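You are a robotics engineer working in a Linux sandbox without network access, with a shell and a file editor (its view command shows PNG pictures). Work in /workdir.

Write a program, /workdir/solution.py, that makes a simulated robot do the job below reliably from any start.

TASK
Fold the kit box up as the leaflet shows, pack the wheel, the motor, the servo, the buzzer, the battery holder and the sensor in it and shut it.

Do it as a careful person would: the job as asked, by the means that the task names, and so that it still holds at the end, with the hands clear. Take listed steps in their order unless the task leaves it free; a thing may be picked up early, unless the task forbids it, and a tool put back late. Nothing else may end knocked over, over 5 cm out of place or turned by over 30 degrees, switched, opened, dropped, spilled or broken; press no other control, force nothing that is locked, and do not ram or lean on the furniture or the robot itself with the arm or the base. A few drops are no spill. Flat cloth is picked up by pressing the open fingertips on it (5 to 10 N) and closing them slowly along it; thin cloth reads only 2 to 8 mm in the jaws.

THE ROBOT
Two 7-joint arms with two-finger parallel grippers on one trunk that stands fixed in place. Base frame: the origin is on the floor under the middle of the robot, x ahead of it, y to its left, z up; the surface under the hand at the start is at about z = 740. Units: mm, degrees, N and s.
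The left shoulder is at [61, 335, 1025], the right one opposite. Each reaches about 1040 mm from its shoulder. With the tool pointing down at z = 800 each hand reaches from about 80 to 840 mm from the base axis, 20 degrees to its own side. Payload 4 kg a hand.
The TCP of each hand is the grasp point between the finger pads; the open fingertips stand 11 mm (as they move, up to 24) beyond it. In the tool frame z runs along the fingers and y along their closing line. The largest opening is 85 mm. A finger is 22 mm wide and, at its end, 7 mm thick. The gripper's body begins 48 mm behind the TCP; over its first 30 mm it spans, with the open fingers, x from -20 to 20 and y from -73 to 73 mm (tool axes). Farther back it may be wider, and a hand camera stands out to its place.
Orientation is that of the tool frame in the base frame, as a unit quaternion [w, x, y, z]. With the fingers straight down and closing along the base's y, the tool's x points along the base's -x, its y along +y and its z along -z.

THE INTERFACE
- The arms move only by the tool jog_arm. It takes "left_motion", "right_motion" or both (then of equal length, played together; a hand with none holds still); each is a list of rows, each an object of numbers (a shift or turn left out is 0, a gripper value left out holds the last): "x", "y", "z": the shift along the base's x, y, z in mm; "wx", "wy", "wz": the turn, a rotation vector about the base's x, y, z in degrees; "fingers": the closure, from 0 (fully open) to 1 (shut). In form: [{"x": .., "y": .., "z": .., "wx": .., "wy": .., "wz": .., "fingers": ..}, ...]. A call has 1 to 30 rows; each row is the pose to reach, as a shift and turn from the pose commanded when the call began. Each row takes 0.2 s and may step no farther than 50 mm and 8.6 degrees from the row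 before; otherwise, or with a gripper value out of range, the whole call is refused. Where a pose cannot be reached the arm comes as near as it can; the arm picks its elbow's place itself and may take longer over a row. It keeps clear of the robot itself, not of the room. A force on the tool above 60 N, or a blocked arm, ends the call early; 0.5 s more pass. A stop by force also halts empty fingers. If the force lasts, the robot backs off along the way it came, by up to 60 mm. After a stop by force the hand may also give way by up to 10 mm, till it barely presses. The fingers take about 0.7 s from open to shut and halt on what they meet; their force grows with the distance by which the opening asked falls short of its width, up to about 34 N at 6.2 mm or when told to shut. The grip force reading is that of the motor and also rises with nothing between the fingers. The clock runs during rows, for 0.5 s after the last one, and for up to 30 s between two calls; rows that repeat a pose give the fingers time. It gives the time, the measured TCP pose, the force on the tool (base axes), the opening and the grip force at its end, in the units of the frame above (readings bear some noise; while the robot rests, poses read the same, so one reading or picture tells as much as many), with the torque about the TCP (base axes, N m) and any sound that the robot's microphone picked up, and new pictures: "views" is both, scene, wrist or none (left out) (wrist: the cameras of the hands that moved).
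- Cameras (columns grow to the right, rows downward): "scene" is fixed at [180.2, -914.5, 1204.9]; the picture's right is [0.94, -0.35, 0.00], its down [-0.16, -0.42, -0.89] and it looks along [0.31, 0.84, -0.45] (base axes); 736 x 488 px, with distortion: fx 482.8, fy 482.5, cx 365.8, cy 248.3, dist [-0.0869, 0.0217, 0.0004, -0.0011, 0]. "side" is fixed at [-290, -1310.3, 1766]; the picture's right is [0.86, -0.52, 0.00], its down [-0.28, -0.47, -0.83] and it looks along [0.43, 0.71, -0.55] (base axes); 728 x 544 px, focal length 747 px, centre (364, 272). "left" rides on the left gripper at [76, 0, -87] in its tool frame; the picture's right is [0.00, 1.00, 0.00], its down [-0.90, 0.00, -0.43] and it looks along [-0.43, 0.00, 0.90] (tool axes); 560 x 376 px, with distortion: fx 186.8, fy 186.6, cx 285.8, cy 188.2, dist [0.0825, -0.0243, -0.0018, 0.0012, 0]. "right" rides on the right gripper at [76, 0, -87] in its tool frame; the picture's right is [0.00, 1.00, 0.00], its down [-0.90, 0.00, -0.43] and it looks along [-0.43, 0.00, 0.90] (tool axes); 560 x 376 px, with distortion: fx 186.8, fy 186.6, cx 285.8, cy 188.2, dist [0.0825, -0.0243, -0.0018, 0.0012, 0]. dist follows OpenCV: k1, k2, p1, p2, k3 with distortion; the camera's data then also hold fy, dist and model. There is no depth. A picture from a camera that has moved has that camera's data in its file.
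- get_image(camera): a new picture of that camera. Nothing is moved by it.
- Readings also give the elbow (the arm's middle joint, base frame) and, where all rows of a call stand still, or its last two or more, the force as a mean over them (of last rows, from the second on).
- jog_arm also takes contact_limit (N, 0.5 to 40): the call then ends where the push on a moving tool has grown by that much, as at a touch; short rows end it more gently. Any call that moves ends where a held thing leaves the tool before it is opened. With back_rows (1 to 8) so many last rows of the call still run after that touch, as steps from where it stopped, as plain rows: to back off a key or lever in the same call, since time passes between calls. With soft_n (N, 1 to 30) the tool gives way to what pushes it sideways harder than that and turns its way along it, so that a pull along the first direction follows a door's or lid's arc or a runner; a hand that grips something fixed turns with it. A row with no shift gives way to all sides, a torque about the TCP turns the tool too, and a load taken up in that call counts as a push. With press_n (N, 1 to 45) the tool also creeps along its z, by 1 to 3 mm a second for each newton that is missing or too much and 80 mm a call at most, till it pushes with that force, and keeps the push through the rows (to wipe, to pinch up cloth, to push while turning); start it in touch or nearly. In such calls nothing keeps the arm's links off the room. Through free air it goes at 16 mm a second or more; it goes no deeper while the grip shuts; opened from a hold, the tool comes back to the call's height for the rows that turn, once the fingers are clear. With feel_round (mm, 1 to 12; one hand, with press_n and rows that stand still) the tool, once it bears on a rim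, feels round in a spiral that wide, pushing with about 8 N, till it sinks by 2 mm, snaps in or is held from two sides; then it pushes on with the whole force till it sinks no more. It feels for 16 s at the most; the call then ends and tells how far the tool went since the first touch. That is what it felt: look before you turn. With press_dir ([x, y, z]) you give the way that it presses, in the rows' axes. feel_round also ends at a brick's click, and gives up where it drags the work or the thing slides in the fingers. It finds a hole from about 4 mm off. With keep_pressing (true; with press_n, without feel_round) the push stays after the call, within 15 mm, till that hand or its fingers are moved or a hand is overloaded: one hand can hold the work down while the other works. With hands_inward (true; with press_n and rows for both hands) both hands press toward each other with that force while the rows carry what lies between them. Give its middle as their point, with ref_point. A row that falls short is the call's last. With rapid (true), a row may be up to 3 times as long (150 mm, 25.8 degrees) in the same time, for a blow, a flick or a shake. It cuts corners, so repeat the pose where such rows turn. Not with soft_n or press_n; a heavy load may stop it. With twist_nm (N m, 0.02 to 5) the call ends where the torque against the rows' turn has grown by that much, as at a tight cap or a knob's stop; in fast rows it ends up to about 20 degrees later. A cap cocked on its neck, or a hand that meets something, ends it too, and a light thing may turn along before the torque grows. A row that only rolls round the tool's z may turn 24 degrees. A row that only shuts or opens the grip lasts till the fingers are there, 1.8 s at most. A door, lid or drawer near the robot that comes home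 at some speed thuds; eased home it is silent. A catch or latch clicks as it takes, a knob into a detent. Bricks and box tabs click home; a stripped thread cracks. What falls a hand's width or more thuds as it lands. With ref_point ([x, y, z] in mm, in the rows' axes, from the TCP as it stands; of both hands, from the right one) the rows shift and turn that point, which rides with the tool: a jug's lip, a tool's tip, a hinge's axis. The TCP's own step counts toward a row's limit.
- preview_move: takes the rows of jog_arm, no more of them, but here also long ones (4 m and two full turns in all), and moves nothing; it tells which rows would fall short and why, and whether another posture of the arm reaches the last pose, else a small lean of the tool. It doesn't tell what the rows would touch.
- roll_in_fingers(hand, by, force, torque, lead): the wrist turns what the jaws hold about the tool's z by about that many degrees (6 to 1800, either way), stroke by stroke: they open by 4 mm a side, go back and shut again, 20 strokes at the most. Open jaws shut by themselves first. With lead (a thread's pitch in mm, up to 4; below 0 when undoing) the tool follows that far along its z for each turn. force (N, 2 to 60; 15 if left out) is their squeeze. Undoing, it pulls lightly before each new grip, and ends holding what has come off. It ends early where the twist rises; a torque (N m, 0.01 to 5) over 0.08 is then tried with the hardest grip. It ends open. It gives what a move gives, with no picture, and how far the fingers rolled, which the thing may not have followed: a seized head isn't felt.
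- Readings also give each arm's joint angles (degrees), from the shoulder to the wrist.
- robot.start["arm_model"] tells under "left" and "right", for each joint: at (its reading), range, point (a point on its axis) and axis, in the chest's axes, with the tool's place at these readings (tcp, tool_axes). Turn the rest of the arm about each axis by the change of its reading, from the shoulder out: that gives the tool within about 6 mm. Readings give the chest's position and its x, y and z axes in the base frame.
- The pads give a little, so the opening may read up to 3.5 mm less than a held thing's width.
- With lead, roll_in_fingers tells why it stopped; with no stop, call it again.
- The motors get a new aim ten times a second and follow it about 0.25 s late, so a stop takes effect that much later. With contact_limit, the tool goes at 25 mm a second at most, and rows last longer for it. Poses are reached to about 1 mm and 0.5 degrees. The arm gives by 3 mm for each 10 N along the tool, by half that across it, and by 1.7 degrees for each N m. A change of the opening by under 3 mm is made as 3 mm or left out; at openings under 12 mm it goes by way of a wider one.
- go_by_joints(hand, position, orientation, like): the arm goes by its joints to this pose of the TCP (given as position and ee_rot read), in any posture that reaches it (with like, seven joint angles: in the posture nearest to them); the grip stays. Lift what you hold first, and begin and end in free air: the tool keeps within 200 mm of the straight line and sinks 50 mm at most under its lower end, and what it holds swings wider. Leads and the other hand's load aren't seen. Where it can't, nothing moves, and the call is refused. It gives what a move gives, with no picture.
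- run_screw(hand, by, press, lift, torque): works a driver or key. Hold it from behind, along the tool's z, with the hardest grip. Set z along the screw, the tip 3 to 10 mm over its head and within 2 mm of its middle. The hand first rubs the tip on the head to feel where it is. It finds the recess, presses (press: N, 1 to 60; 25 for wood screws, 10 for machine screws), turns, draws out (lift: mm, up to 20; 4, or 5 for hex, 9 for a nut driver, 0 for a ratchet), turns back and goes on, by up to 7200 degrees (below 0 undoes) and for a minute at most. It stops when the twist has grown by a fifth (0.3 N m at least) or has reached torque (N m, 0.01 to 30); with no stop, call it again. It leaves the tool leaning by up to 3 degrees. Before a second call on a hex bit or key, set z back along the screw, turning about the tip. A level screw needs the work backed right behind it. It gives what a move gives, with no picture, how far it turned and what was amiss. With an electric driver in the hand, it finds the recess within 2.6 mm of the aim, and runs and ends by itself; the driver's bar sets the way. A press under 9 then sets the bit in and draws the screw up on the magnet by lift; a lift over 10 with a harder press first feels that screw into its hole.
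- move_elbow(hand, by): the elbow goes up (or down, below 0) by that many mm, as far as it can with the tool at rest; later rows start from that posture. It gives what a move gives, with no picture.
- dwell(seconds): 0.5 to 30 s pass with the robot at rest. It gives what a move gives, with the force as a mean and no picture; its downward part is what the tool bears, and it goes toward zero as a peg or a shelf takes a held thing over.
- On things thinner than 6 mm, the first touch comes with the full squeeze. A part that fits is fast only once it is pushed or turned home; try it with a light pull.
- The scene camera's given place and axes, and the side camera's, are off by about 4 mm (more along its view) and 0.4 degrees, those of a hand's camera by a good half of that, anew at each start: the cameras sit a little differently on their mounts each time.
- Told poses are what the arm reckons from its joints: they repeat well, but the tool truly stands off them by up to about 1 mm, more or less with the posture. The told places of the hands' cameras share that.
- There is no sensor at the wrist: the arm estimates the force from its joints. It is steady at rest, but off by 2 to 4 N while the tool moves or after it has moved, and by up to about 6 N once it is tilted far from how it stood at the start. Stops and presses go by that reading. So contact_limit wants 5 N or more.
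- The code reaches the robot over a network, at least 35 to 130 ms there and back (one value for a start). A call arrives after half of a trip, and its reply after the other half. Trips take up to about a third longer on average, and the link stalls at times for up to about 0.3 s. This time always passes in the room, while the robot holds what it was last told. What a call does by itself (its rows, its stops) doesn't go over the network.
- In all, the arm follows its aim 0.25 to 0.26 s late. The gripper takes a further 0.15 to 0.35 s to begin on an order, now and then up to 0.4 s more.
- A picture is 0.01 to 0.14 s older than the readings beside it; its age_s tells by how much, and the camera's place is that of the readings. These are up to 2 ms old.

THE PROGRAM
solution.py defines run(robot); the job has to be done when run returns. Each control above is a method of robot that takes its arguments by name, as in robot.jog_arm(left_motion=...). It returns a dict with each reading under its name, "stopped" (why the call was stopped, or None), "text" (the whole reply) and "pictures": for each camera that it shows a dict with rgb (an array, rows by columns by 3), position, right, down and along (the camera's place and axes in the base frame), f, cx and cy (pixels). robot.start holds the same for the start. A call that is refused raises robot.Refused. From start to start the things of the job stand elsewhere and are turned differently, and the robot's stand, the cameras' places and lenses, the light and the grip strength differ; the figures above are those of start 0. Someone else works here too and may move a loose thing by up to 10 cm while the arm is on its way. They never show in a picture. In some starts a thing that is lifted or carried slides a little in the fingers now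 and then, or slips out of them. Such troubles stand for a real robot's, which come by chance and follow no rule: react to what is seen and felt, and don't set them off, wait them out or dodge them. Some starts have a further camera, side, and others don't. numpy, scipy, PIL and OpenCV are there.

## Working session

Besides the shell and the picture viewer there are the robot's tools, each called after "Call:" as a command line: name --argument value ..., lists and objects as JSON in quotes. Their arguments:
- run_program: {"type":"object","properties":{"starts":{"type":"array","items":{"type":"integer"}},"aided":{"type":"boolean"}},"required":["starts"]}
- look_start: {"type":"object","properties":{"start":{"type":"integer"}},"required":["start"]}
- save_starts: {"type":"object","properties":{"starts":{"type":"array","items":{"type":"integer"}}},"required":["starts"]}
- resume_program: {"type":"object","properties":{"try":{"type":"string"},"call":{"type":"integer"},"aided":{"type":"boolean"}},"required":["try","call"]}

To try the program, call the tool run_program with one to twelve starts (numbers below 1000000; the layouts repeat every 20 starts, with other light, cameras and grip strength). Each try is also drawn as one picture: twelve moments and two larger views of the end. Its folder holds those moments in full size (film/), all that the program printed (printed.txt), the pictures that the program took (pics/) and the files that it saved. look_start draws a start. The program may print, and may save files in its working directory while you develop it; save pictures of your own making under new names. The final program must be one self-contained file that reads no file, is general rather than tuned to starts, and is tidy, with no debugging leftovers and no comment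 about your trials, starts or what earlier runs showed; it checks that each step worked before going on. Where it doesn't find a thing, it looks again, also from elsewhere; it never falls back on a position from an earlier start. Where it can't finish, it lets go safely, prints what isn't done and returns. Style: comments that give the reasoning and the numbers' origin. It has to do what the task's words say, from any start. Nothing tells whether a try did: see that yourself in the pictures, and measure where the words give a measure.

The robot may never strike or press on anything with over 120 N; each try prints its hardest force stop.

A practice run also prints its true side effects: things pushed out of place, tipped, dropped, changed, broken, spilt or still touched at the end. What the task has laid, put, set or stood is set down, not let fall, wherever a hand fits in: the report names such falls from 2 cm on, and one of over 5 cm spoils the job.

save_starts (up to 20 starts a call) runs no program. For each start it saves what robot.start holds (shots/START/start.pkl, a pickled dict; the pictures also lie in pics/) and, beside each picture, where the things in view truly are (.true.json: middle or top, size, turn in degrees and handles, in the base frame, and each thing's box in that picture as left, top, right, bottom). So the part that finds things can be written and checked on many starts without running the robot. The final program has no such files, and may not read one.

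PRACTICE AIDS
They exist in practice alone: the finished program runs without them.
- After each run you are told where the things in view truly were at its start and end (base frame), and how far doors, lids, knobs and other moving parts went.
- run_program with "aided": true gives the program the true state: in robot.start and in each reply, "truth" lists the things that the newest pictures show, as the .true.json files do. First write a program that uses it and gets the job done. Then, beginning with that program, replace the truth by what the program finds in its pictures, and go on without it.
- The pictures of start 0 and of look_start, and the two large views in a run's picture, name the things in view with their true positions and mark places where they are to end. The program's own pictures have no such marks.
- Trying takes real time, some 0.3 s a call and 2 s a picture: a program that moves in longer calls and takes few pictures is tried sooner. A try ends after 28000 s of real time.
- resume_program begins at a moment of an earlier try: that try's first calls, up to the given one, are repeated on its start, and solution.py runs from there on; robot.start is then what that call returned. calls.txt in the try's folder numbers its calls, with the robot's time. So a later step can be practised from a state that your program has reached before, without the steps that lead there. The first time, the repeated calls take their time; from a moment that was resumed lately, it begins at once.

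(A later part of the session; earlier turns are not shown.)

```bash
cd /workdir; n=$(ls -d runs/*|tail -1|cut -c6-8); for d in runs/${n}_*; do echo "== $d"; grep "DROP\|PRINT\|FAIL\|finished\|NONE\|tilt[1-9]" $d/log.txt | grep -v "slipped out" | cut -c1-110 | head -24; done
```

```text
== runs/106_start400
  DROP 361 [15.0, 388.0] z 51
  see 368 bat r100 NONE -0.22 ([470.0, 175.0, 758.0], 0) 
  see 374 bat r120 NONE -0.01 ([470.0, 175.0, 758.0], 0) 
  PRINT The battery holder isn't where it was seen.
  see 380 bat r120 NONE -0.01 ([470.0, 175.0, 758.0], 0) 
  PRINT The battery holder isn't where it was seen.
  see 386 bat r120 NONE -0.01 ([470.0, 175.0, 758.0], 0) 
  PRINT The battery holder isn't where it was seen.
  see 392 bat r120 NONE -0.01 ([470.0, 175.0, 758.0], 0) 
  PRINT The battery holder isn't where it was seen.
  see 398 bat r120 NONE -0.00 ([470.0, 175.0, 758.0], 0) 
  PRINT The battery holder isn't where it was seen.
  CHECK FAILED 398
  PRINT Not yet right: pack-bat.
  see 404 bat r120 NONE -0.01 ([470.0, 175.0, 758.0], 0) 
  PRINT The battery holder isn't where it was seen.
  DROP 433 [136.0, 303.0] z 49
  see 440 whe r100 NONE -0.30 ([595.0, 108.0, 755.0], 16) 
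  see 443 whe r280 NONE -0.03 ([595.0, 108.0, 755.0], 16) 
  see 446 whe r280 0.08 [595.0, 107.0] g0 err[0.4, 1.2],-1 z-3 tilt16
  see 449 whe r120 0.03 [596.0, 107.0] g0 err[-0.9, 1.1],-2 z-3 tilt16
  DROP 473 [33.0, 155.0] z 84
  see 480 ser r100 NONE -0.29 ([473.0, -52.0, 750.0], 0) 
  see 483 ser r280 NONE -0.15 ([473.0, -52.0, 750.0], 0) 
== runs/106_start402
  DROP 347 [103.0, 413.0] z 51
  see 354 bat r100 NONE -0.27 ([549.0, 184.0, 749.0], 0) 
  DROP 383 [-29.0, 209.0] z 49
  see 390 whe r100 NONE -0.32 ([430.0, 11.0, 749.0], 0) 
  DROP 422 [53.0, -26.0] z 72
  DROP 458 [4.0, 37.0] z 82
  DROP 492 [-21.0, 155.0] z 68
  see 499 buz r100 NONE -0.17 ([433.0, -53.0, 749.0], 0) 
  see 502 buz r280 NONE -0.18 ([433.0, -53.0, 749.0], 0) 
  DROP 531 [57.0, 292.0] z 52
  see 538 sen r100 NONE -0.13 ([508.0, 85.0, 749.0], 0) 
# finished 601 1465.2 1252
== runs/106_start404
  DROP 350 [-1.0, 45.0] z 85
  DROP 385 [3.0, 66.0] z 83
  see 392 whe r100 NONE -0.01 ([457.0, -180.0, 761.0], 158) 
  see 395 whe r280 NONE -0.30 ([457.0, -180.0, 761.0], 158) 
  see 398 whe r280 NONE -0.01 ([457.0, -180.0, 761.0], 158) 
  see 401 whe r280 NONE -0.31 ([457.0, -180.0, 761.0], 158) 
  see 404 whe r280 NONE -0.24 ([457.0, -180.0, 761.0], 158) 
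  see 407 whe r280 NONE -0.04 ([457.0, -180.0, 761.0], 158) 
FAIL the wheel isn't to be seen
== runs/106_start406
  DROP 362 [53.0, 182.0] z 51
  see 369 bat r100 NONE -0.25 ([508.0, -25.0, 749.0], 0) 
  see 372 bat r280 NONE -0.07 ([508.0, -25.0, 749.0], 0) 
  DROP 404 [-54.0, -24.0] z 41
  DROP 439 [36.0, 52.0] z 84
  DROP 457 [-21.0, 37.0] z 63
  DROP 474 [-33.0, 82.0] z 85
  see 481 buz r100 0.06 [405.0, -124.0] g3 err[1.4, -1.6],31 z-4 tilt90 in box [-53.0, 75.0]
  see 484 buz r120 NONE -0.07 ([406.0, -126.0, 758.0], 90) 
  PRINT The buzzer isn't where it was seen.
  see 487 buz r280 NONE -0.18 ([406.0, -126.0, 758.0], 90) 
  see 490 buz r280 NONE -0.23 ([406.0, -126.0, 758.0], 90) 
  see 493 buz r280 NONE -0.16 ([406.0, -126.0, 758.0], 90) 
  see 496 buz r280 NONE -0.18 ([406.0, -126.0, 758.0], 90) 
  see 499 buz r280 0.03 [403.0, -126.0] g3 err[2.9, 0.1],31 z-4 tilt90 in box [-54.0, 73.0]
  see 502 buz r120 NONE -0.06 ([406.0, -126.0, 758.0], 90) 
  PRINT The buzzer isn't where it was seen.
  see 505 buz r280 NONE -0.18 ([406.0, -126.0, 758.0], 90) 
  see 508 buz r280 NONE -0.23 ([406.0, -126.0, 758.0], 90) 
  see 511 buz r280 NONE -0.16 ([406.0, -126.0, 758.0], 90) 
  see 514 buz r280 NONE -0.18 ([406.0, -126.0, 758.0], 90) 
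  see 517 buz r280 0.04 [403.0, -126.0] g3 err[2.9, -0.6],30 z-4 tilt90 in box [-54.0, 74.0]
  see 520 buz r120 NONE -0.07 ([406.0, -126.0, 758.0], 90) 
  PRINT The buzzer isn't where it was seen.
== runs/106_start409
  DROP 350 [0.0, -38.0] z 51
  DROP 384 [-40.0, 155.0] z 66
  see 391 whe r100 NONE -0.33 ([417.0, -45.0, 749.0], 0) 
  see 394 whe r280 NONE -0.29 ([417.0, -45.0, 749.0], 0) 
  DROP 423 [-5.0, 328.0] z 50
  see 430 ser r100 NONE -0.27 ([450.0, 130.0, 750.0], 0) 
  DROP 461 [1.0, 66.0] z 86
  see 468 mot r100 0.23 [439.0, -184.0] g3 err[0.6, -3.4],1 z3 tilt77 in box [-19.0, 14.0]
  DROP 476 [-55.0, 296.0] z 51
  see 483 buz r100 NONE -0.16 ([390.0, 97.0, 749.0], 0) 
  DROP 514 [42.0, 72.0] z 86
  see 521 sen r100 0.23 [501.0, -165.0] g3 err[-0.3, 1.5],0 z3 tilt180 in box [44.0, 32.0]
  see 524 mot r100 0.23 [438.0, -184.0] g3 err[0.9, -4.3],0 z3 tilt77 in box [-19.0, 14.0]
  see 524 sen r100 0.23 [501.0, -166.0] g3 err[-0.3, 1.3],0 z3 tilt180 in box [44.0, 32.0]
# finished 563 1336.7 1164
== runs/106_start413
  DROP 363 [-6.0, 45.0] z 85
  DROP 397 [8.0, 155.0] z 83
  see 404 whe r100 NONE -0.32 ([465.0, -43.0, 749.0], 0) 
  see 407 whe r280 NONE -0.29 ([465.0, -43.0, 749.0], 0) 
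  DROP 438 [35.0, 77.0] z 84
  see 445 ser r100 NONE -0.28 ([500.0, -163.0, 753.0], 180) 
  see 448 ser r280 NONE -0.14 ([500.0, -163.0, 753.0], 180) 
  see 451 ser r280 NONE -0.16 ([500.0, -163.0, 753.0], 180) 
  see 454 ser r280 NONE -0.17 ([500.0, -163.0, 753.0], 180) 
  see 457 ser r280 NONE -0.13 ([500.0, -163.0, 753.0], 180) 
  see 460 ser r280 NONE -0.27 ([500.0, -163.0, 753.0], 180) 
FAIL the servo isn't to be seen
== runs/106_start415
  DROP 366 [-24.0, 72.0] z 85
  see 373 bat r100 0.19 [428.0, -172.0] g3 err[1.5, 1.1],3 z3 tilt180 in box [-28.0, 23.0]
  see 376 bat r120 0.17 [429.0, -172.0] g3 err[1.5, -0.1],-2 z3 tilt180 in box [-27.0, 23.0]
  see 391 bat r100 0.14 [454.0, -233.0] g3 err[1.1, 1.5],1 z3 tilt180 in box [-3.0, -38.0]
  DROP 401 [-43.0, 2.0] z 83
  DROP 436 [34.0, 26.0] z 84
  DROP 469 [-18.0, 257.0] z 52
  see 476 mot r100 NONE -0.18 ([440.0, 57.0, 751.0], 0) 
  DROP 507 [-1.0, 111.0] z 85
  see 514 buz r100 NONE -0.21 ([453.0, -36.0, 749.0], 180) 
  see 517 buz r280 NONE -0.12 ([453.0, -36.0, 749.0], 180) 
  see 520 buz r280 0.05 [454.0, -36.0] g0 err[0.5, -0.6],6 z0 tilt180
  see 523 buz r120 NONE -0.03 ([453.0, -36.0, 749.0], 180) 
  PRINT The buzzer isn't where it was seen.
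  see 526 buz r280 NONE -0.13 ([453.0, -36.0, 749.0], 180) 
  see 529 buz r280 0.04 [454.0, -36.0] g0 err[0.5, -0.6],6 z0 tilt180
  see 532 buz r120 NONE -0.01 ([453.0, -36.0, 749.0], 180) 
  PRINT The buzzer isn't where it was seen.
  see 535 buz r280 NONE -0.09 ([453.0, -36.0, 749.0], 180) 
  see 538 buz r280 0.04 [454.0, -35.0] g0 err[1.2, -0.4],5 z0 tilt180
  see 541 buz r120 NONE -0.01 ([453.0, -36.0, 749.0], 180) 
  PRINT The buzzer isn't where it was seen.
  see 544 buz r280 NONE -0.12 ([453.0, -36.0, 749.0], 180) 
  see 547 buz r280 0.03 [454.0, -35.0] g0 err[1.2, -0.4],10 z0 tilt180
== runs/106_start418
  DROP 362 [-2.0, -10.0] z 85
  DROP 398 [-54.0, -24.0] z 64
  DROP 413 [-20.0, 393.0] z 50
  see 420 ser r100 NONE -0.28 ([403.0, 162.0, 761.0], 90) 
  see 423 ser r280 NONE -0.14 ([403.0, 162.0, 761.0], 90) 
  see 426 ser r280 NONE -0.18 ([403.0, 162.0, 761.0], 90) 
  see 429 ser r280 NONE -0.17 ([403.0, 162.0, 761.0], 90) 
  see 432 ser r280 NONE -0.17 ([403.0, 162.0, 761.0], 90) 
  see 435 ser r280 NONE -0.24 ([403.0, 162.0, 761.0], 90) 
FAIL the servo isn't to be seen
```

```bash
cd /workdir && wc -l src/*.py && cat mk mkd && cat dev/inject.py && ls runs | tail -20
```

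```text
   66 src/a_base.py
  133 src/b_box.py
  249 src/c_see.py
  152 src/d_parts.py
  248 src/e_arm.py
  716 src/f_fold.py
  242 src/f_pack.py
   79 src/g_run.py
 1885 total
#!/bin/bash
cd /workdir; cat "$@" > solution.py; python3 -m py_compile solution.py
#!/bin/bash
# mkd [until] [verbose steps] [run_dir step]
cd /workdir; cat src/[a-z]_*.py dev/dbg.py > solution.py
echo "UNTIL='$1'; VERBOSE='$2'.split(',')" >> solution.py
if [ -n "$3" ]; then python3 - "$3" "$4" >> solution.py <<'P'
import pickle,sys
n,b=pickle.load(open(f'runs/{sys.argv[1]}/states.pkl','rb'))[sys.argv[2]]
print(f"RESUME=({sys.argv[2]!r},{n},{b!r})"); print('resume at call',n,file=sys.stderr)
P
fi
python3 -m py_compile solution.py

# practice only: let each part fall once at a random moment of its carry
import random
_put=Job.put_in; _jog=Arms.jog; DROP={'at':None,'done':set()}
def put_in(j,part,put):
    if part.name not in DROP['done']:
        DROP['done'].add(part.name); DROP['at']=random.choice([0,0,1,2,2,2,3,3])
    try: return _put(j,part,put)
    finally: DROP['at']=None
def jog(a,batch,options):
    if DROP['at'] is None: return _jog(a,batch,options)
    DROP['at']-=1
    if DROP['at']>=0: return _jog(a,batch,options)
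    DROP['at']=None; rows=batch['left']; i=random.randrange(max(len(rows)*(1 if options else 2)//2,1)); g=a.gap('left')+7
    log('  DROP',a.robot.n,SPY.job.box.local(rows[i].position[:2]).round().tolist(),'z',round(rows[i].position[2]-24-TABLE))
    _jog(a,{'left':rows[:i]+[rows[i].opened(g)]*4},{}) ; _jog(a,{'left':[rows[i].opened(g)]*2},{})
    if options: return _jog(a,{'left':[rows[i].raised(10)]*5},{})
    return _jog(a,{'left':(rows[i:]+[rows[-1]]*4)[:30]},{})
Job.put_in=put_in; Arms.jog=jog
102_start217
102_start221
102_start231
102_start303
102_start305
102_start308
102_start314
102_start32
102_start37
103_start37
104_start37
105_start37
106_start400
106_start402
106_start404
106_start406
106_start409
106_start413
106_start415
106_start418
```

```bash
cd /workdir && cat src/f_pack.py
```

```text
# ---------------------------------------------------------------------------- packing

# The folded walls, seen from above.
WALLS = [block(-98, -95, -90, 93), block(95, 98, -90, 93), block(-98, 98, 84, 93),
         block(-98, 98, -93, -87)]
# Places in front of the left arm to look for parts from, each with the camera's azimuth.
LOOKOUTS = [(515, 260, 0), (455, 60, 0), (600, 280, -90), (370, 280, -90), (455, -120, 0)]
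WAYS = disc(1, step=5).T
# A part may slide down by the 17 mm that the pads cover, and yet has to clear others of 23 mm.
CARRY = 40.0
# To clear the walls, 54 mm above the floor, also with a long part that has swung end down.
LIFT_OVER = 80.0


def clearance(shapes, places, obstacles):
    """How far convex shapes, set at each place, keep from convex obstacles; below 0 they meet."""
    room, reach = np.full(places.shape[:-1], np.inf), places @ WAYS
    for shape in shapes:
        for obstacle in obstacles:
            gaps = (obstacle @ WAYS).min(0) - (shape @ WAYS).max(0) - reach
            room = np.minimum(room, gaps.max(-1))
    return room


def finger_room(gap, yaw, places, others):
    """A finger is 13 mm thick at the parts' height, and 31 mm at the walls' top."""
    def prints(thickness):
        return [turned(block(-PAD, PAD, s * gap / 2, s * (gap / 2 + thickness)), yaw)
                for s in (-1, 1)]
    return np.minimum(clearance(prints(13), places, others), clearance(prints(31), places, WALLS))


class Packer(Folder):
    """Packs the parts with the left hand, on whose side they lie."""

    def __init__(self, robot):
        super().__init__(robot)
        self.seen = {}  # each part's newest sighting
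        self.felt = {}  # where the hand has felt parts come to rest on the box's floor

    def view_of(self, place, azimuth, height):
        """A picture with the place in its middle: the camera looks back at the tool's axis."""
        self.arms.travel("left", tips(vec(*place, TABLE + height), down(azimuth), OPEN))
        return self.arms.view("left")

    def spot(self, part, view, middle, reach):
        """Notes where a part lies, or forgets its place if it isn't to be seen."""
        self.seen[part] = spot_part(part, view, self.mounts["left"], middle, reach, self.box)
        if self.seen[part].merit < 0:
            del self.seen[part]

    def look_in_box(self, parts):
        old, view = self.box, self.view_of(self.box.placed(0, -35), 90, 150)
        if self.look([view]) < FAIR_FIT:
            self.locate("left")
            view = self.view_of(self.box.placed(0, -35), 90, 150)
        self.follow_box(old)
        for part in parts:
            self.spot(part, view, self.box.placed(0, 0), 100)

    def follow_box(self, old):
        """If the box has moved by more than two views may differ, its load has gone with it."""
        spin = self.box["yaw"] - old["yaw"]
        if np.linalg.norm(self.box.origin - old.origin) > 6 or abs(spin) > 3:
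            for sightings in (self.seen, self.felt):
                for part, seen in sightings.items():
                    if seen.ground is FLOOR:
                        place = self.box.placed(*old.local(seen.place))
                        sightings[part] = Sighting(part, 1, place, seen.yaw + spin, FLOOR)

    def search(self, part):
        """Looks from one place after another till the part is seen, noting others on the way."""
        for x, y, azimuth in LOOKOUTS:
            if part not in self.seen:
                view = self.view_of(vec(x, y), azimuth, 220)
                for other in [other for other in PARTS if other not in self.seen]:
                    self.spot(other, view, vec(x, y), 280)
        if part not in self.seen:
            if part not in self.felt:
                raise GiveUp(f"the {part.name} isn't to be seen")
            self.seen[part] = self.felt[part]

    def neighbours(self, part):
        """The other parts' outlines in the box frame."""
        return [self.box.local(seen.outline)
                for other, seen in self.seen.items() if other is not part]

    def grip_room(self, part, grip):
        seen = self.seen[part]
        return finger_room(part.grips[grip] + 16, seen.yaw + grip - self.box["yaw"],
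                           self.box.local(seen.place), self.neighbours(part))

    def free_place(self, part, grip):
        """The place nearest a part's slot with room for it and the fingers, and the hand's turn."""
        places, others = np.mgrid[-70:71, -64:61].reshape(2, -1).T, self.neighbours(part)
        later = [vec(*other.slot[:2]) + turned(other.outline, other.slot[2])
                 for other in PARTS[PARTS.index(part) + 1:]]
        choices = []
        for yaw in (0, 90):
            # Which way round the part comes to lie depends on the wrist's range.
            body = [turned(part.outline, yaw - grip + flip) for flip in (0, 180)]
            # The lid's wings and flap need 9 mm along the walls.
            room = np.min([finger_room(part.grips[grip] + 8, yaw, places, others),
                           clearance(body, places, others), clearance(body, places, WALLS) - 9], 0)
            # A part is seen and set down to about 2 mm; less room than that costs dear.
            cost = (np.linalg.norm(places - part.slot[:2], axis=1) + 10 * np.maximum(2 - room, 0)
                    + 3 * np.maximum(2 - clearance(body, places, later), 0))
            choices.append((cost.min(), *places[cost.argmin()], yaw))
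        return min(choices)[1:]

    def hand_poses(self, part, grip):
        """The poses to take a part and to set it down in, as upright as the arm allows."""
        seen, width = self.seen[part], part.grips[grip]
        x, y, yaw = self.free_place(part, grip)
        goal = self.box.placed(x, y)

        def pose(place, ground, azimuth, lean, roll):
            # The fingertips stay 2.5 mm off the ground, however the tool leans.
            z = TABLE + ground[0] + 2.5 + PAD * abs(sin(lean)) + width / 2 * abs(sin(roll))
            return tips(vec(*place, z), down(azimuth) @ turn(EY, lean) @ turn(EX, roll), width)

        def rating(pair):
            (a, room_a), (b, room_b) = map(self.arms.kinematics["left"].posture, pair)
            # The wrist can't pass its end, so the turn on the way has to be the short one.
            wrist = abs(a[6] - b[6])
            return min(room_a, room_b, 15) - 0.02 * wrist - 100 * (wrist > 150)

        def preference(pair):
            # The room's wall may stand as near as y = 480: the camera is best kept away from it.
            camera = pair[0].position + 76 * pair[0].axes[:, 0]
            return rating(pair) - 0.3 * max(camera[1] - 420, 0)
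        for lean, roll in ((0, 0), (8, 0), (-8, 0), (0, 6), (0, -6),
                           (16, 0), (-16, 0), (0, 12), (0, -12)):
            best = max(((pose(seen.place, seen.ground, seen.yaw + grip + first, lean, roll),
                         pose(goal, FLOOR, self.box["yaw"] + yaw + second, lean, 0))
                        for first in (0, 180) for second in (0, 180)), key=preference)
            if rating(best) > 0:
                return best
        raise GiveUp(f"the {part.name} is out of reach")

    def pick_up(self, part, balked):
        """Returns the pose to set the part down in, or None if it isn't in the fingers.

        `balked` lists the places and grips that have failed, so that another grip is tried there.
        """
        def best_grip():
            place = self.seen[part].place
            return max(part.grips, key=lambda grip: min(self.grip_room(part, grip), 3) - 8 * sum(
                grip == old and np.linalg.norm(place - there) < 8 for there, old in balked))
        arms, before = self.arms, self.seen[part]
        take, _ = self.hand_poses(part, best_grip())
        # Near the box the fingertips have to pass over its 57 mm walls.
        above = 75 if (abs(self.box.local(before.place)) < 170).all() else 55
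        arms.travel("left", take.opened(OPEN).raised(above))
        # It may have been moved meanwhile, and from here it is seen much better.
        self.spot(part, arms.view("left"), before.place, 120)
        if part not in self.seen or np.linalg.norm(self.seen[part].place - before.place) > 20:
            print(f"The {part.name} isn't where it was seen.")
            return None
        grip = best_grip()
        take, put = self.hand_poses(part, grip)
        wide = take.opened(min(take.gap + np.clip(16 + self.grip_room(part, grip), 10, 20), OPEN))
        arms.travel("left", wide.raised(above - 15))
        short = arms.feel_down("left", wide, 8)
        # The board's edge may stop a finger up to 9 mm short; anything higher is a part or a wall.
        if short < 10:
            take = take.raised(short + 5 if short > 2 else 0).opened(0)
            arms.move({"left": [take]})
            arms.move({"left": [take.raised(CARRY)]}, step=12)
            if arms.holds_part("left"):
                return put
        print(f"The grip on the {part.name} has failed.")
        arms.move({"left": [wide.raised(above)]})
        balked.append((self.seen[part].place, grip))
        return None

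    def put_in(self, part, put):
        """Carries a part low up to the box, lifts it over the wall and sets it down.

        Returns whether it has stayed in the fingers all the way.
        """
        arms, put, start = self.arms, put.opened(0), self.arms.aim["left"]
        here = self.box.local(start.position[:2])
        # At 155 mm from the box's middle, the hand may turn without touching the walls.
        before = start if abs(here).max() < 155 else Pose(
            vec(*self.box.placed(*here * 155 / abs(here).max()), start.position[2]), put.axes, 0)
        over = put.raised(LIFT_OVER)
        for pose in (before, before.raised(over.position[2] - before.position[2]), over):
            arms.move({"left": [pose]}, step=30)
            if not arms.holds_part("left"):
                return False
        short = arms.feel_down("left", put.raised(-4), 6)
        if not arms.holds_part("left"):
            return False
        if short > 30:
            # Higher than any part: the box isn't where it was.  The part goes back meanwhile.
            arms.move({"left": [over, start.raised(LIFT_OVER - CARRY)]}, step=30)
            arms.feel_down("left", start.raised(-CARRY - 10), 6)
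        else:
            yaw = self.seen[part].yaw + to_rotvec(put.axes @ start.axes.T)[2]
            self.felt[part] = Sighting(part, 1, put.position[:2], yaw, FLOOR)
        free = arms.aim["left"].opened(arms.gap("left") + 9)
        arms.move({"left": [free]})
        arms.move({"left": [free.raised(20), free.raised(80)]}, step=20)
        return True

    def lies_packed(self, part):
        """In the box, and 6 mm or more from its walls."""
        seen = self.seen.get(part)
        return bool(seen and seen.ground is FLOOR
                    and clearance([self.box.local(seen.outline)], np.zeros(2), WALLS) > 6)

    def fell_in(self, part):
        """A part that fell into the box is to be set down properly, if the fingers reach it."""
        return part not in self.felt and max(self.grip_room(part, grip) for grip in part.grips) > 0

    def pack(self, part):
        """A part that is moved or slips out on the way is sought and taken again."""
        if self.arms.holding:
            # The folding is over: both hands make way.
            self.travel("right", behind_lid(240))
            self.release()
        balked = []
        for attempt in range(6):
            self.search(part)
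            if self.lies_packed(part) and not (attempt < 4 and self.fell_in(part)):
                return
            put = self.pick_up(part, balked)
            if put:
                self.felt.pop(part, None)
                if not self.put_in(part, put):
                    print(f"The {part.name} has slipped out of the fingers.")
                self.arms.lift("left", 60)
                self.look_in_box([part])

    def pack_strays(self):
        """Takes stock of the box, and fetches back what has left it."""
        self.look_in_box(PARTS)
        for part in PARTS:
            self.pack(part)
```

```bash
cd /workdir && cat src/d_parts.py
```

```text
# ---------------------------------------------------------------------------- seeing the parts

BLACK, WHITE, STEEL = (45, 45, 45), (205, 205, 200), (140, 142, 145)
YELLOW, BLUE, PURPLE, RED = (205, 160, 25), (35, 55, 115), (85, 45, 120), (170, 45, 40)
LILAC, WOOD, GREY, SHADED_CARD = (160, 140, 175), (170, 130, 80), (130, 132, 122), (105, 75, 45)
# What a part may lie on: its height above the table, and its colour.
BOARD, BARE, FLOOR = (9.0, WOOD), (0.0, GREY), (2 * HALF, SHADED_CARD)


def block(x0, x1, y0, y1):
    return np.array([(x0, y0), (x1, y0), (x1, y1), (x0, y1)], float)


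def disc(radius, x=0.0, y=0.0, step=15):
    angles = np.arange(0, 360, step)
    return vec(x, y) + radius * np.stack([cos(angles), sin(angles)], 1)


class Part:
    """A part as upright prisms (outline, foot, top, colour), measured on rectified pictures.

    Its x runs along its long side.  `grips` gives its width between the jaws for each turn of the
    hand against it, the best first.  `slot` is its place and turn in the box frame.
    `least` lies half way between its own score in a picture and that of other things.
    """

    def __init__(self, name, prisms, grips, slot, least):
        self.name, self.prisms, self.grips, self.slot, self.least = name, prisms, grips, slot, least
        self.height = max(top for _, _, top, _ in prisms)
        self.outline = np.vstack([outline for outline, *_ in prisms])

    def drawn(self, yaw, ground, cell, eye):
        """A picture in the plane of the part's top, and a weight that spans it and 6 mm more.

        The eye's place counts from the middle of the part's foot.
        """
        fine, half = 4, int(48 / cell)
        image = np.full(((2 * half + 1) * fine,) * 2 + (3,), ground, np.uint8)
        covered = np.zeros(image.shape[:2], np.uint8)
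        for outline, foot, top, colour in self.prisms:
            for z in np.linspace(foot, top, 1 + int((top - foot) / 2)):
                corners = turned(outline, yaw)
                corners += (eye[:2] - corners) * (self.height - z) / (eye[2] - z)
                corners = np.round((corners / cell + half + 0.5) * fine - 0.5).astype(np.int32)
                cv2.fillPoly(image, [corners], [c * (1 if z == top else 0.65) for c in colour])
                cv2.fillPoly(covered, [corners], 1)
        outside, inside = (cv2.distanceTransform(mask, cv2.DIST_L2, 3) * cell / fine
                           for mask in (1 - covered, covered))
        # Shadows and neighbours spoil the rim, so the part's own markings count for more.
        weight = 0.45 * (outside < 6) + 0.55 * (inside > 2)
        image, weight = (cv2.resize(a.astype(np.float32), (2 * half + 1,) * 2,
                                    interpolation=cv2.INTER_AREA) for a in (image, weight))
        return tones(cv2.GaussianBlur(image, (0, 0), 0.7)), weight / weight.sum()


# The slots leave room for the fingers beside each part, and for the lid's wings and flap along the
# walls.  The back row is filled first, so that no part is carried over another, and in each row
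# the middle, where the fingers need the neighbours' places.
PARTS = [
    Part("battery holder",
         [(block(-31, 31, -17, 17), 0, 17, BLACK), (block(-22, 5, -7.5, -2.5), 17, 17, STEEL),
          (block(17, 26, 5.5, 10), 17, 18, RED)],
         grips={0: 34, 90: 62}, slot=(0, -38, 90), least=0.55),
    Part("wheel",
         [(disc(25), 0, 18, BLACK), (disc(19.5), 18, 18, WHITE), (disc(17), 18, 18, (70, 60, 50))]
         + [(turned(block(0, 18, -1, 1), yaw), 18, 18, WHITE) for yaw in range(0, 360, 72)]
         + [(disc(5), 18, 18, WHITE), (disc(2), 18, 18, BLACK)],
         grips=dict.fromkeys((0, 90, 45, 135), 50), slot=(-54, -24, 0), least=0.6),
    Part("servo",
         [(block(-16.5, 0.5, 19, 21), 2, 18, WHITE), (block(-27, 27, 5.5, 8), 0, 19, BLACK),
          (block(-20, 20, -21, 15), 0, 20, BLACK), (block(-15, 15, -15, -1), 20, 20, PURPLE),
          (block(-13, 13, -10.5, -5.5), 20, 20, LILAC)],
         grips={0: 42, 90: 54}, slot=(53, -26, 0), least=0.6),
    Part("motor",
         [(block(24, 29, -9, 9), 2, 17, BLACK), (block(7, 25, -10, 10), 1, 18, STEEL),
          (block(-30, 7, -11, 11), 0, 19, YELLOW), (disc(2.7, -19), 19, 23, WHITE)],
         grips={0: 22, 90: 60}, slot=(4, 37, 90), least=0.65),
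    Part("buzzer",
         [(block(-22, 22, -3.5, 3.5), 0, 2, WHITE), (disc(15), 0, 18, WHITE),
          (disc(2.5), 18, 18, BLACK)],
         grips=dict.fromkeys((0, 45, 135, 90), 30), slot=(-42, 46, 90), least=0.65),
    Part("sensor",
         [(block(-24, 24, -11, 11), 0, 5, BLUE)]
         + [prism for x in (-13, 13)
            for prism in ((disc(8, x), 5, 18, STEEL), (disc(6.5, x), 18, 18, BLACK))],
         grips={0: 22, 90: 48}, slot=(47, 44, 90), least=0.5),
]


def tones(rgb):
    """Lightness and two hues on a log scale, where exposure and colour cast are mere offsets.

    The hues weigh more, as shade changes them less.
    """
    return np.log(rgb + 30) @ np.float32([[0.33, 1.8, -1.8], [0.33, 0, 3.6], [0.33, -1.8, -1.8]])


def correlation(image, pattern, weight):
    """The weighted, normalised correlation of a pattern with each place of an image."""
    def summed(values, kernel):
        return cv2.filter2D(values, -1, kernel, borderType=cv2.BORDER_REPLICATE)
    pattern = pattern - (pattern * weight[..., None]).sum((0, 1))
    contrast = (pattern ** 2 * weight[..., None]).sum()
    product = sum(summed(image[..., k], pattern[..., k] * weight) for k in range(3))
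    spread = summed((image ** 2).sum(2), weight) - (summed(image, weight) ** 2).sum(2)
    # A faint likeness, as of a stain or a shadow, is to count for little.
    return product / np.sqrt(contrast * np.maximum(spread, 0.5 * contrast))


class Sighting:
    """Where a part seems to lie; `merit` is above 0 where it looks like enough to itself."""

    def __init__(self, part, score, place, yaw, ground):
        self.merit, self.place, self.yaw, self.ground = score - part.least, place, yaw, ground
        self.outline = place + turned(part.outline, yaw)


def match_part(part, view, mount, middle, reach, cell, yaws, ground, count=1):
    """The best matches within `reach` of a place, in the view rectified at the part's top."""
    z, cells = TABLE + ground[0] + part.height, int((reach + 48) / cell)
    steps = cell * np.arange(-cells, cells + 1)
    x, y = np.meshgrid(middle[0] + steps, middle[1] + steps)
    pixels = view.project(np.stack([x, y, np.full(x.shape, z)], -1), mount)
    image = tones(sample(view.rgb, pixels))
    eye = view.mounted(mount)[0] - vec(*middle, TABLE + ground[0])
    scores = np.array([correlation(image, *part.drawn(yaw, ground[1], cell, eye)) for yaw in yaws])
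    within = view.holds(pixels, 12) & (np.hypot(x - middle[0], y - middle[1]) <= reach)
    best, found = np.where(within, scores.max(0), -1), []
    for _ in range(count):
        at = np.unravel_index(best.argmax(), best.shape)
        yaw = yaws[scores[:, at[0], at[1]].argmax()]
        found.append(Sighting(part, best[at], vec(x[at], y[at]), yaw, ground))
        best[np.hypot(x - x[at], y - y[at]) < 25] = -1
    return found


def spot_part(part, view, mount, middle, reach, box):
    """Looks for a part coarsely all round a place, then finely where it looks likeliest."""
    def grounds(place):
        return [FLOOR] if (abs(box.local(place)) < 90).all() else [BOARD, BARE]

    def matches(place, reach, cell, yaws, count=1):
        found = [seen for ground in grounds(place)
                 for seen in match_part(part, view, mount, place, reach, cell, yaws, ground, count)]
        return sorted(found, key=lambda seen: -seen.merit)[:count]
    # The ends of most parts look alike from afar, so both ways round are tried again.
    steps = np.r_[-15:16:5, 165:196:5]
    seen = max((matches(seen.place, 16, 1.2, seen.yaw + steps)[0]
                for seen in matches(middle, reach, 2.5, range(0, 360, 15), 3)),
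               key=lambda seen: seen.merit)
    return match_part(part, view, mount, seen.place, 2, 0.7, seen.yaw + np.arange(-3, 4),
                      seen.ground)[0]
```

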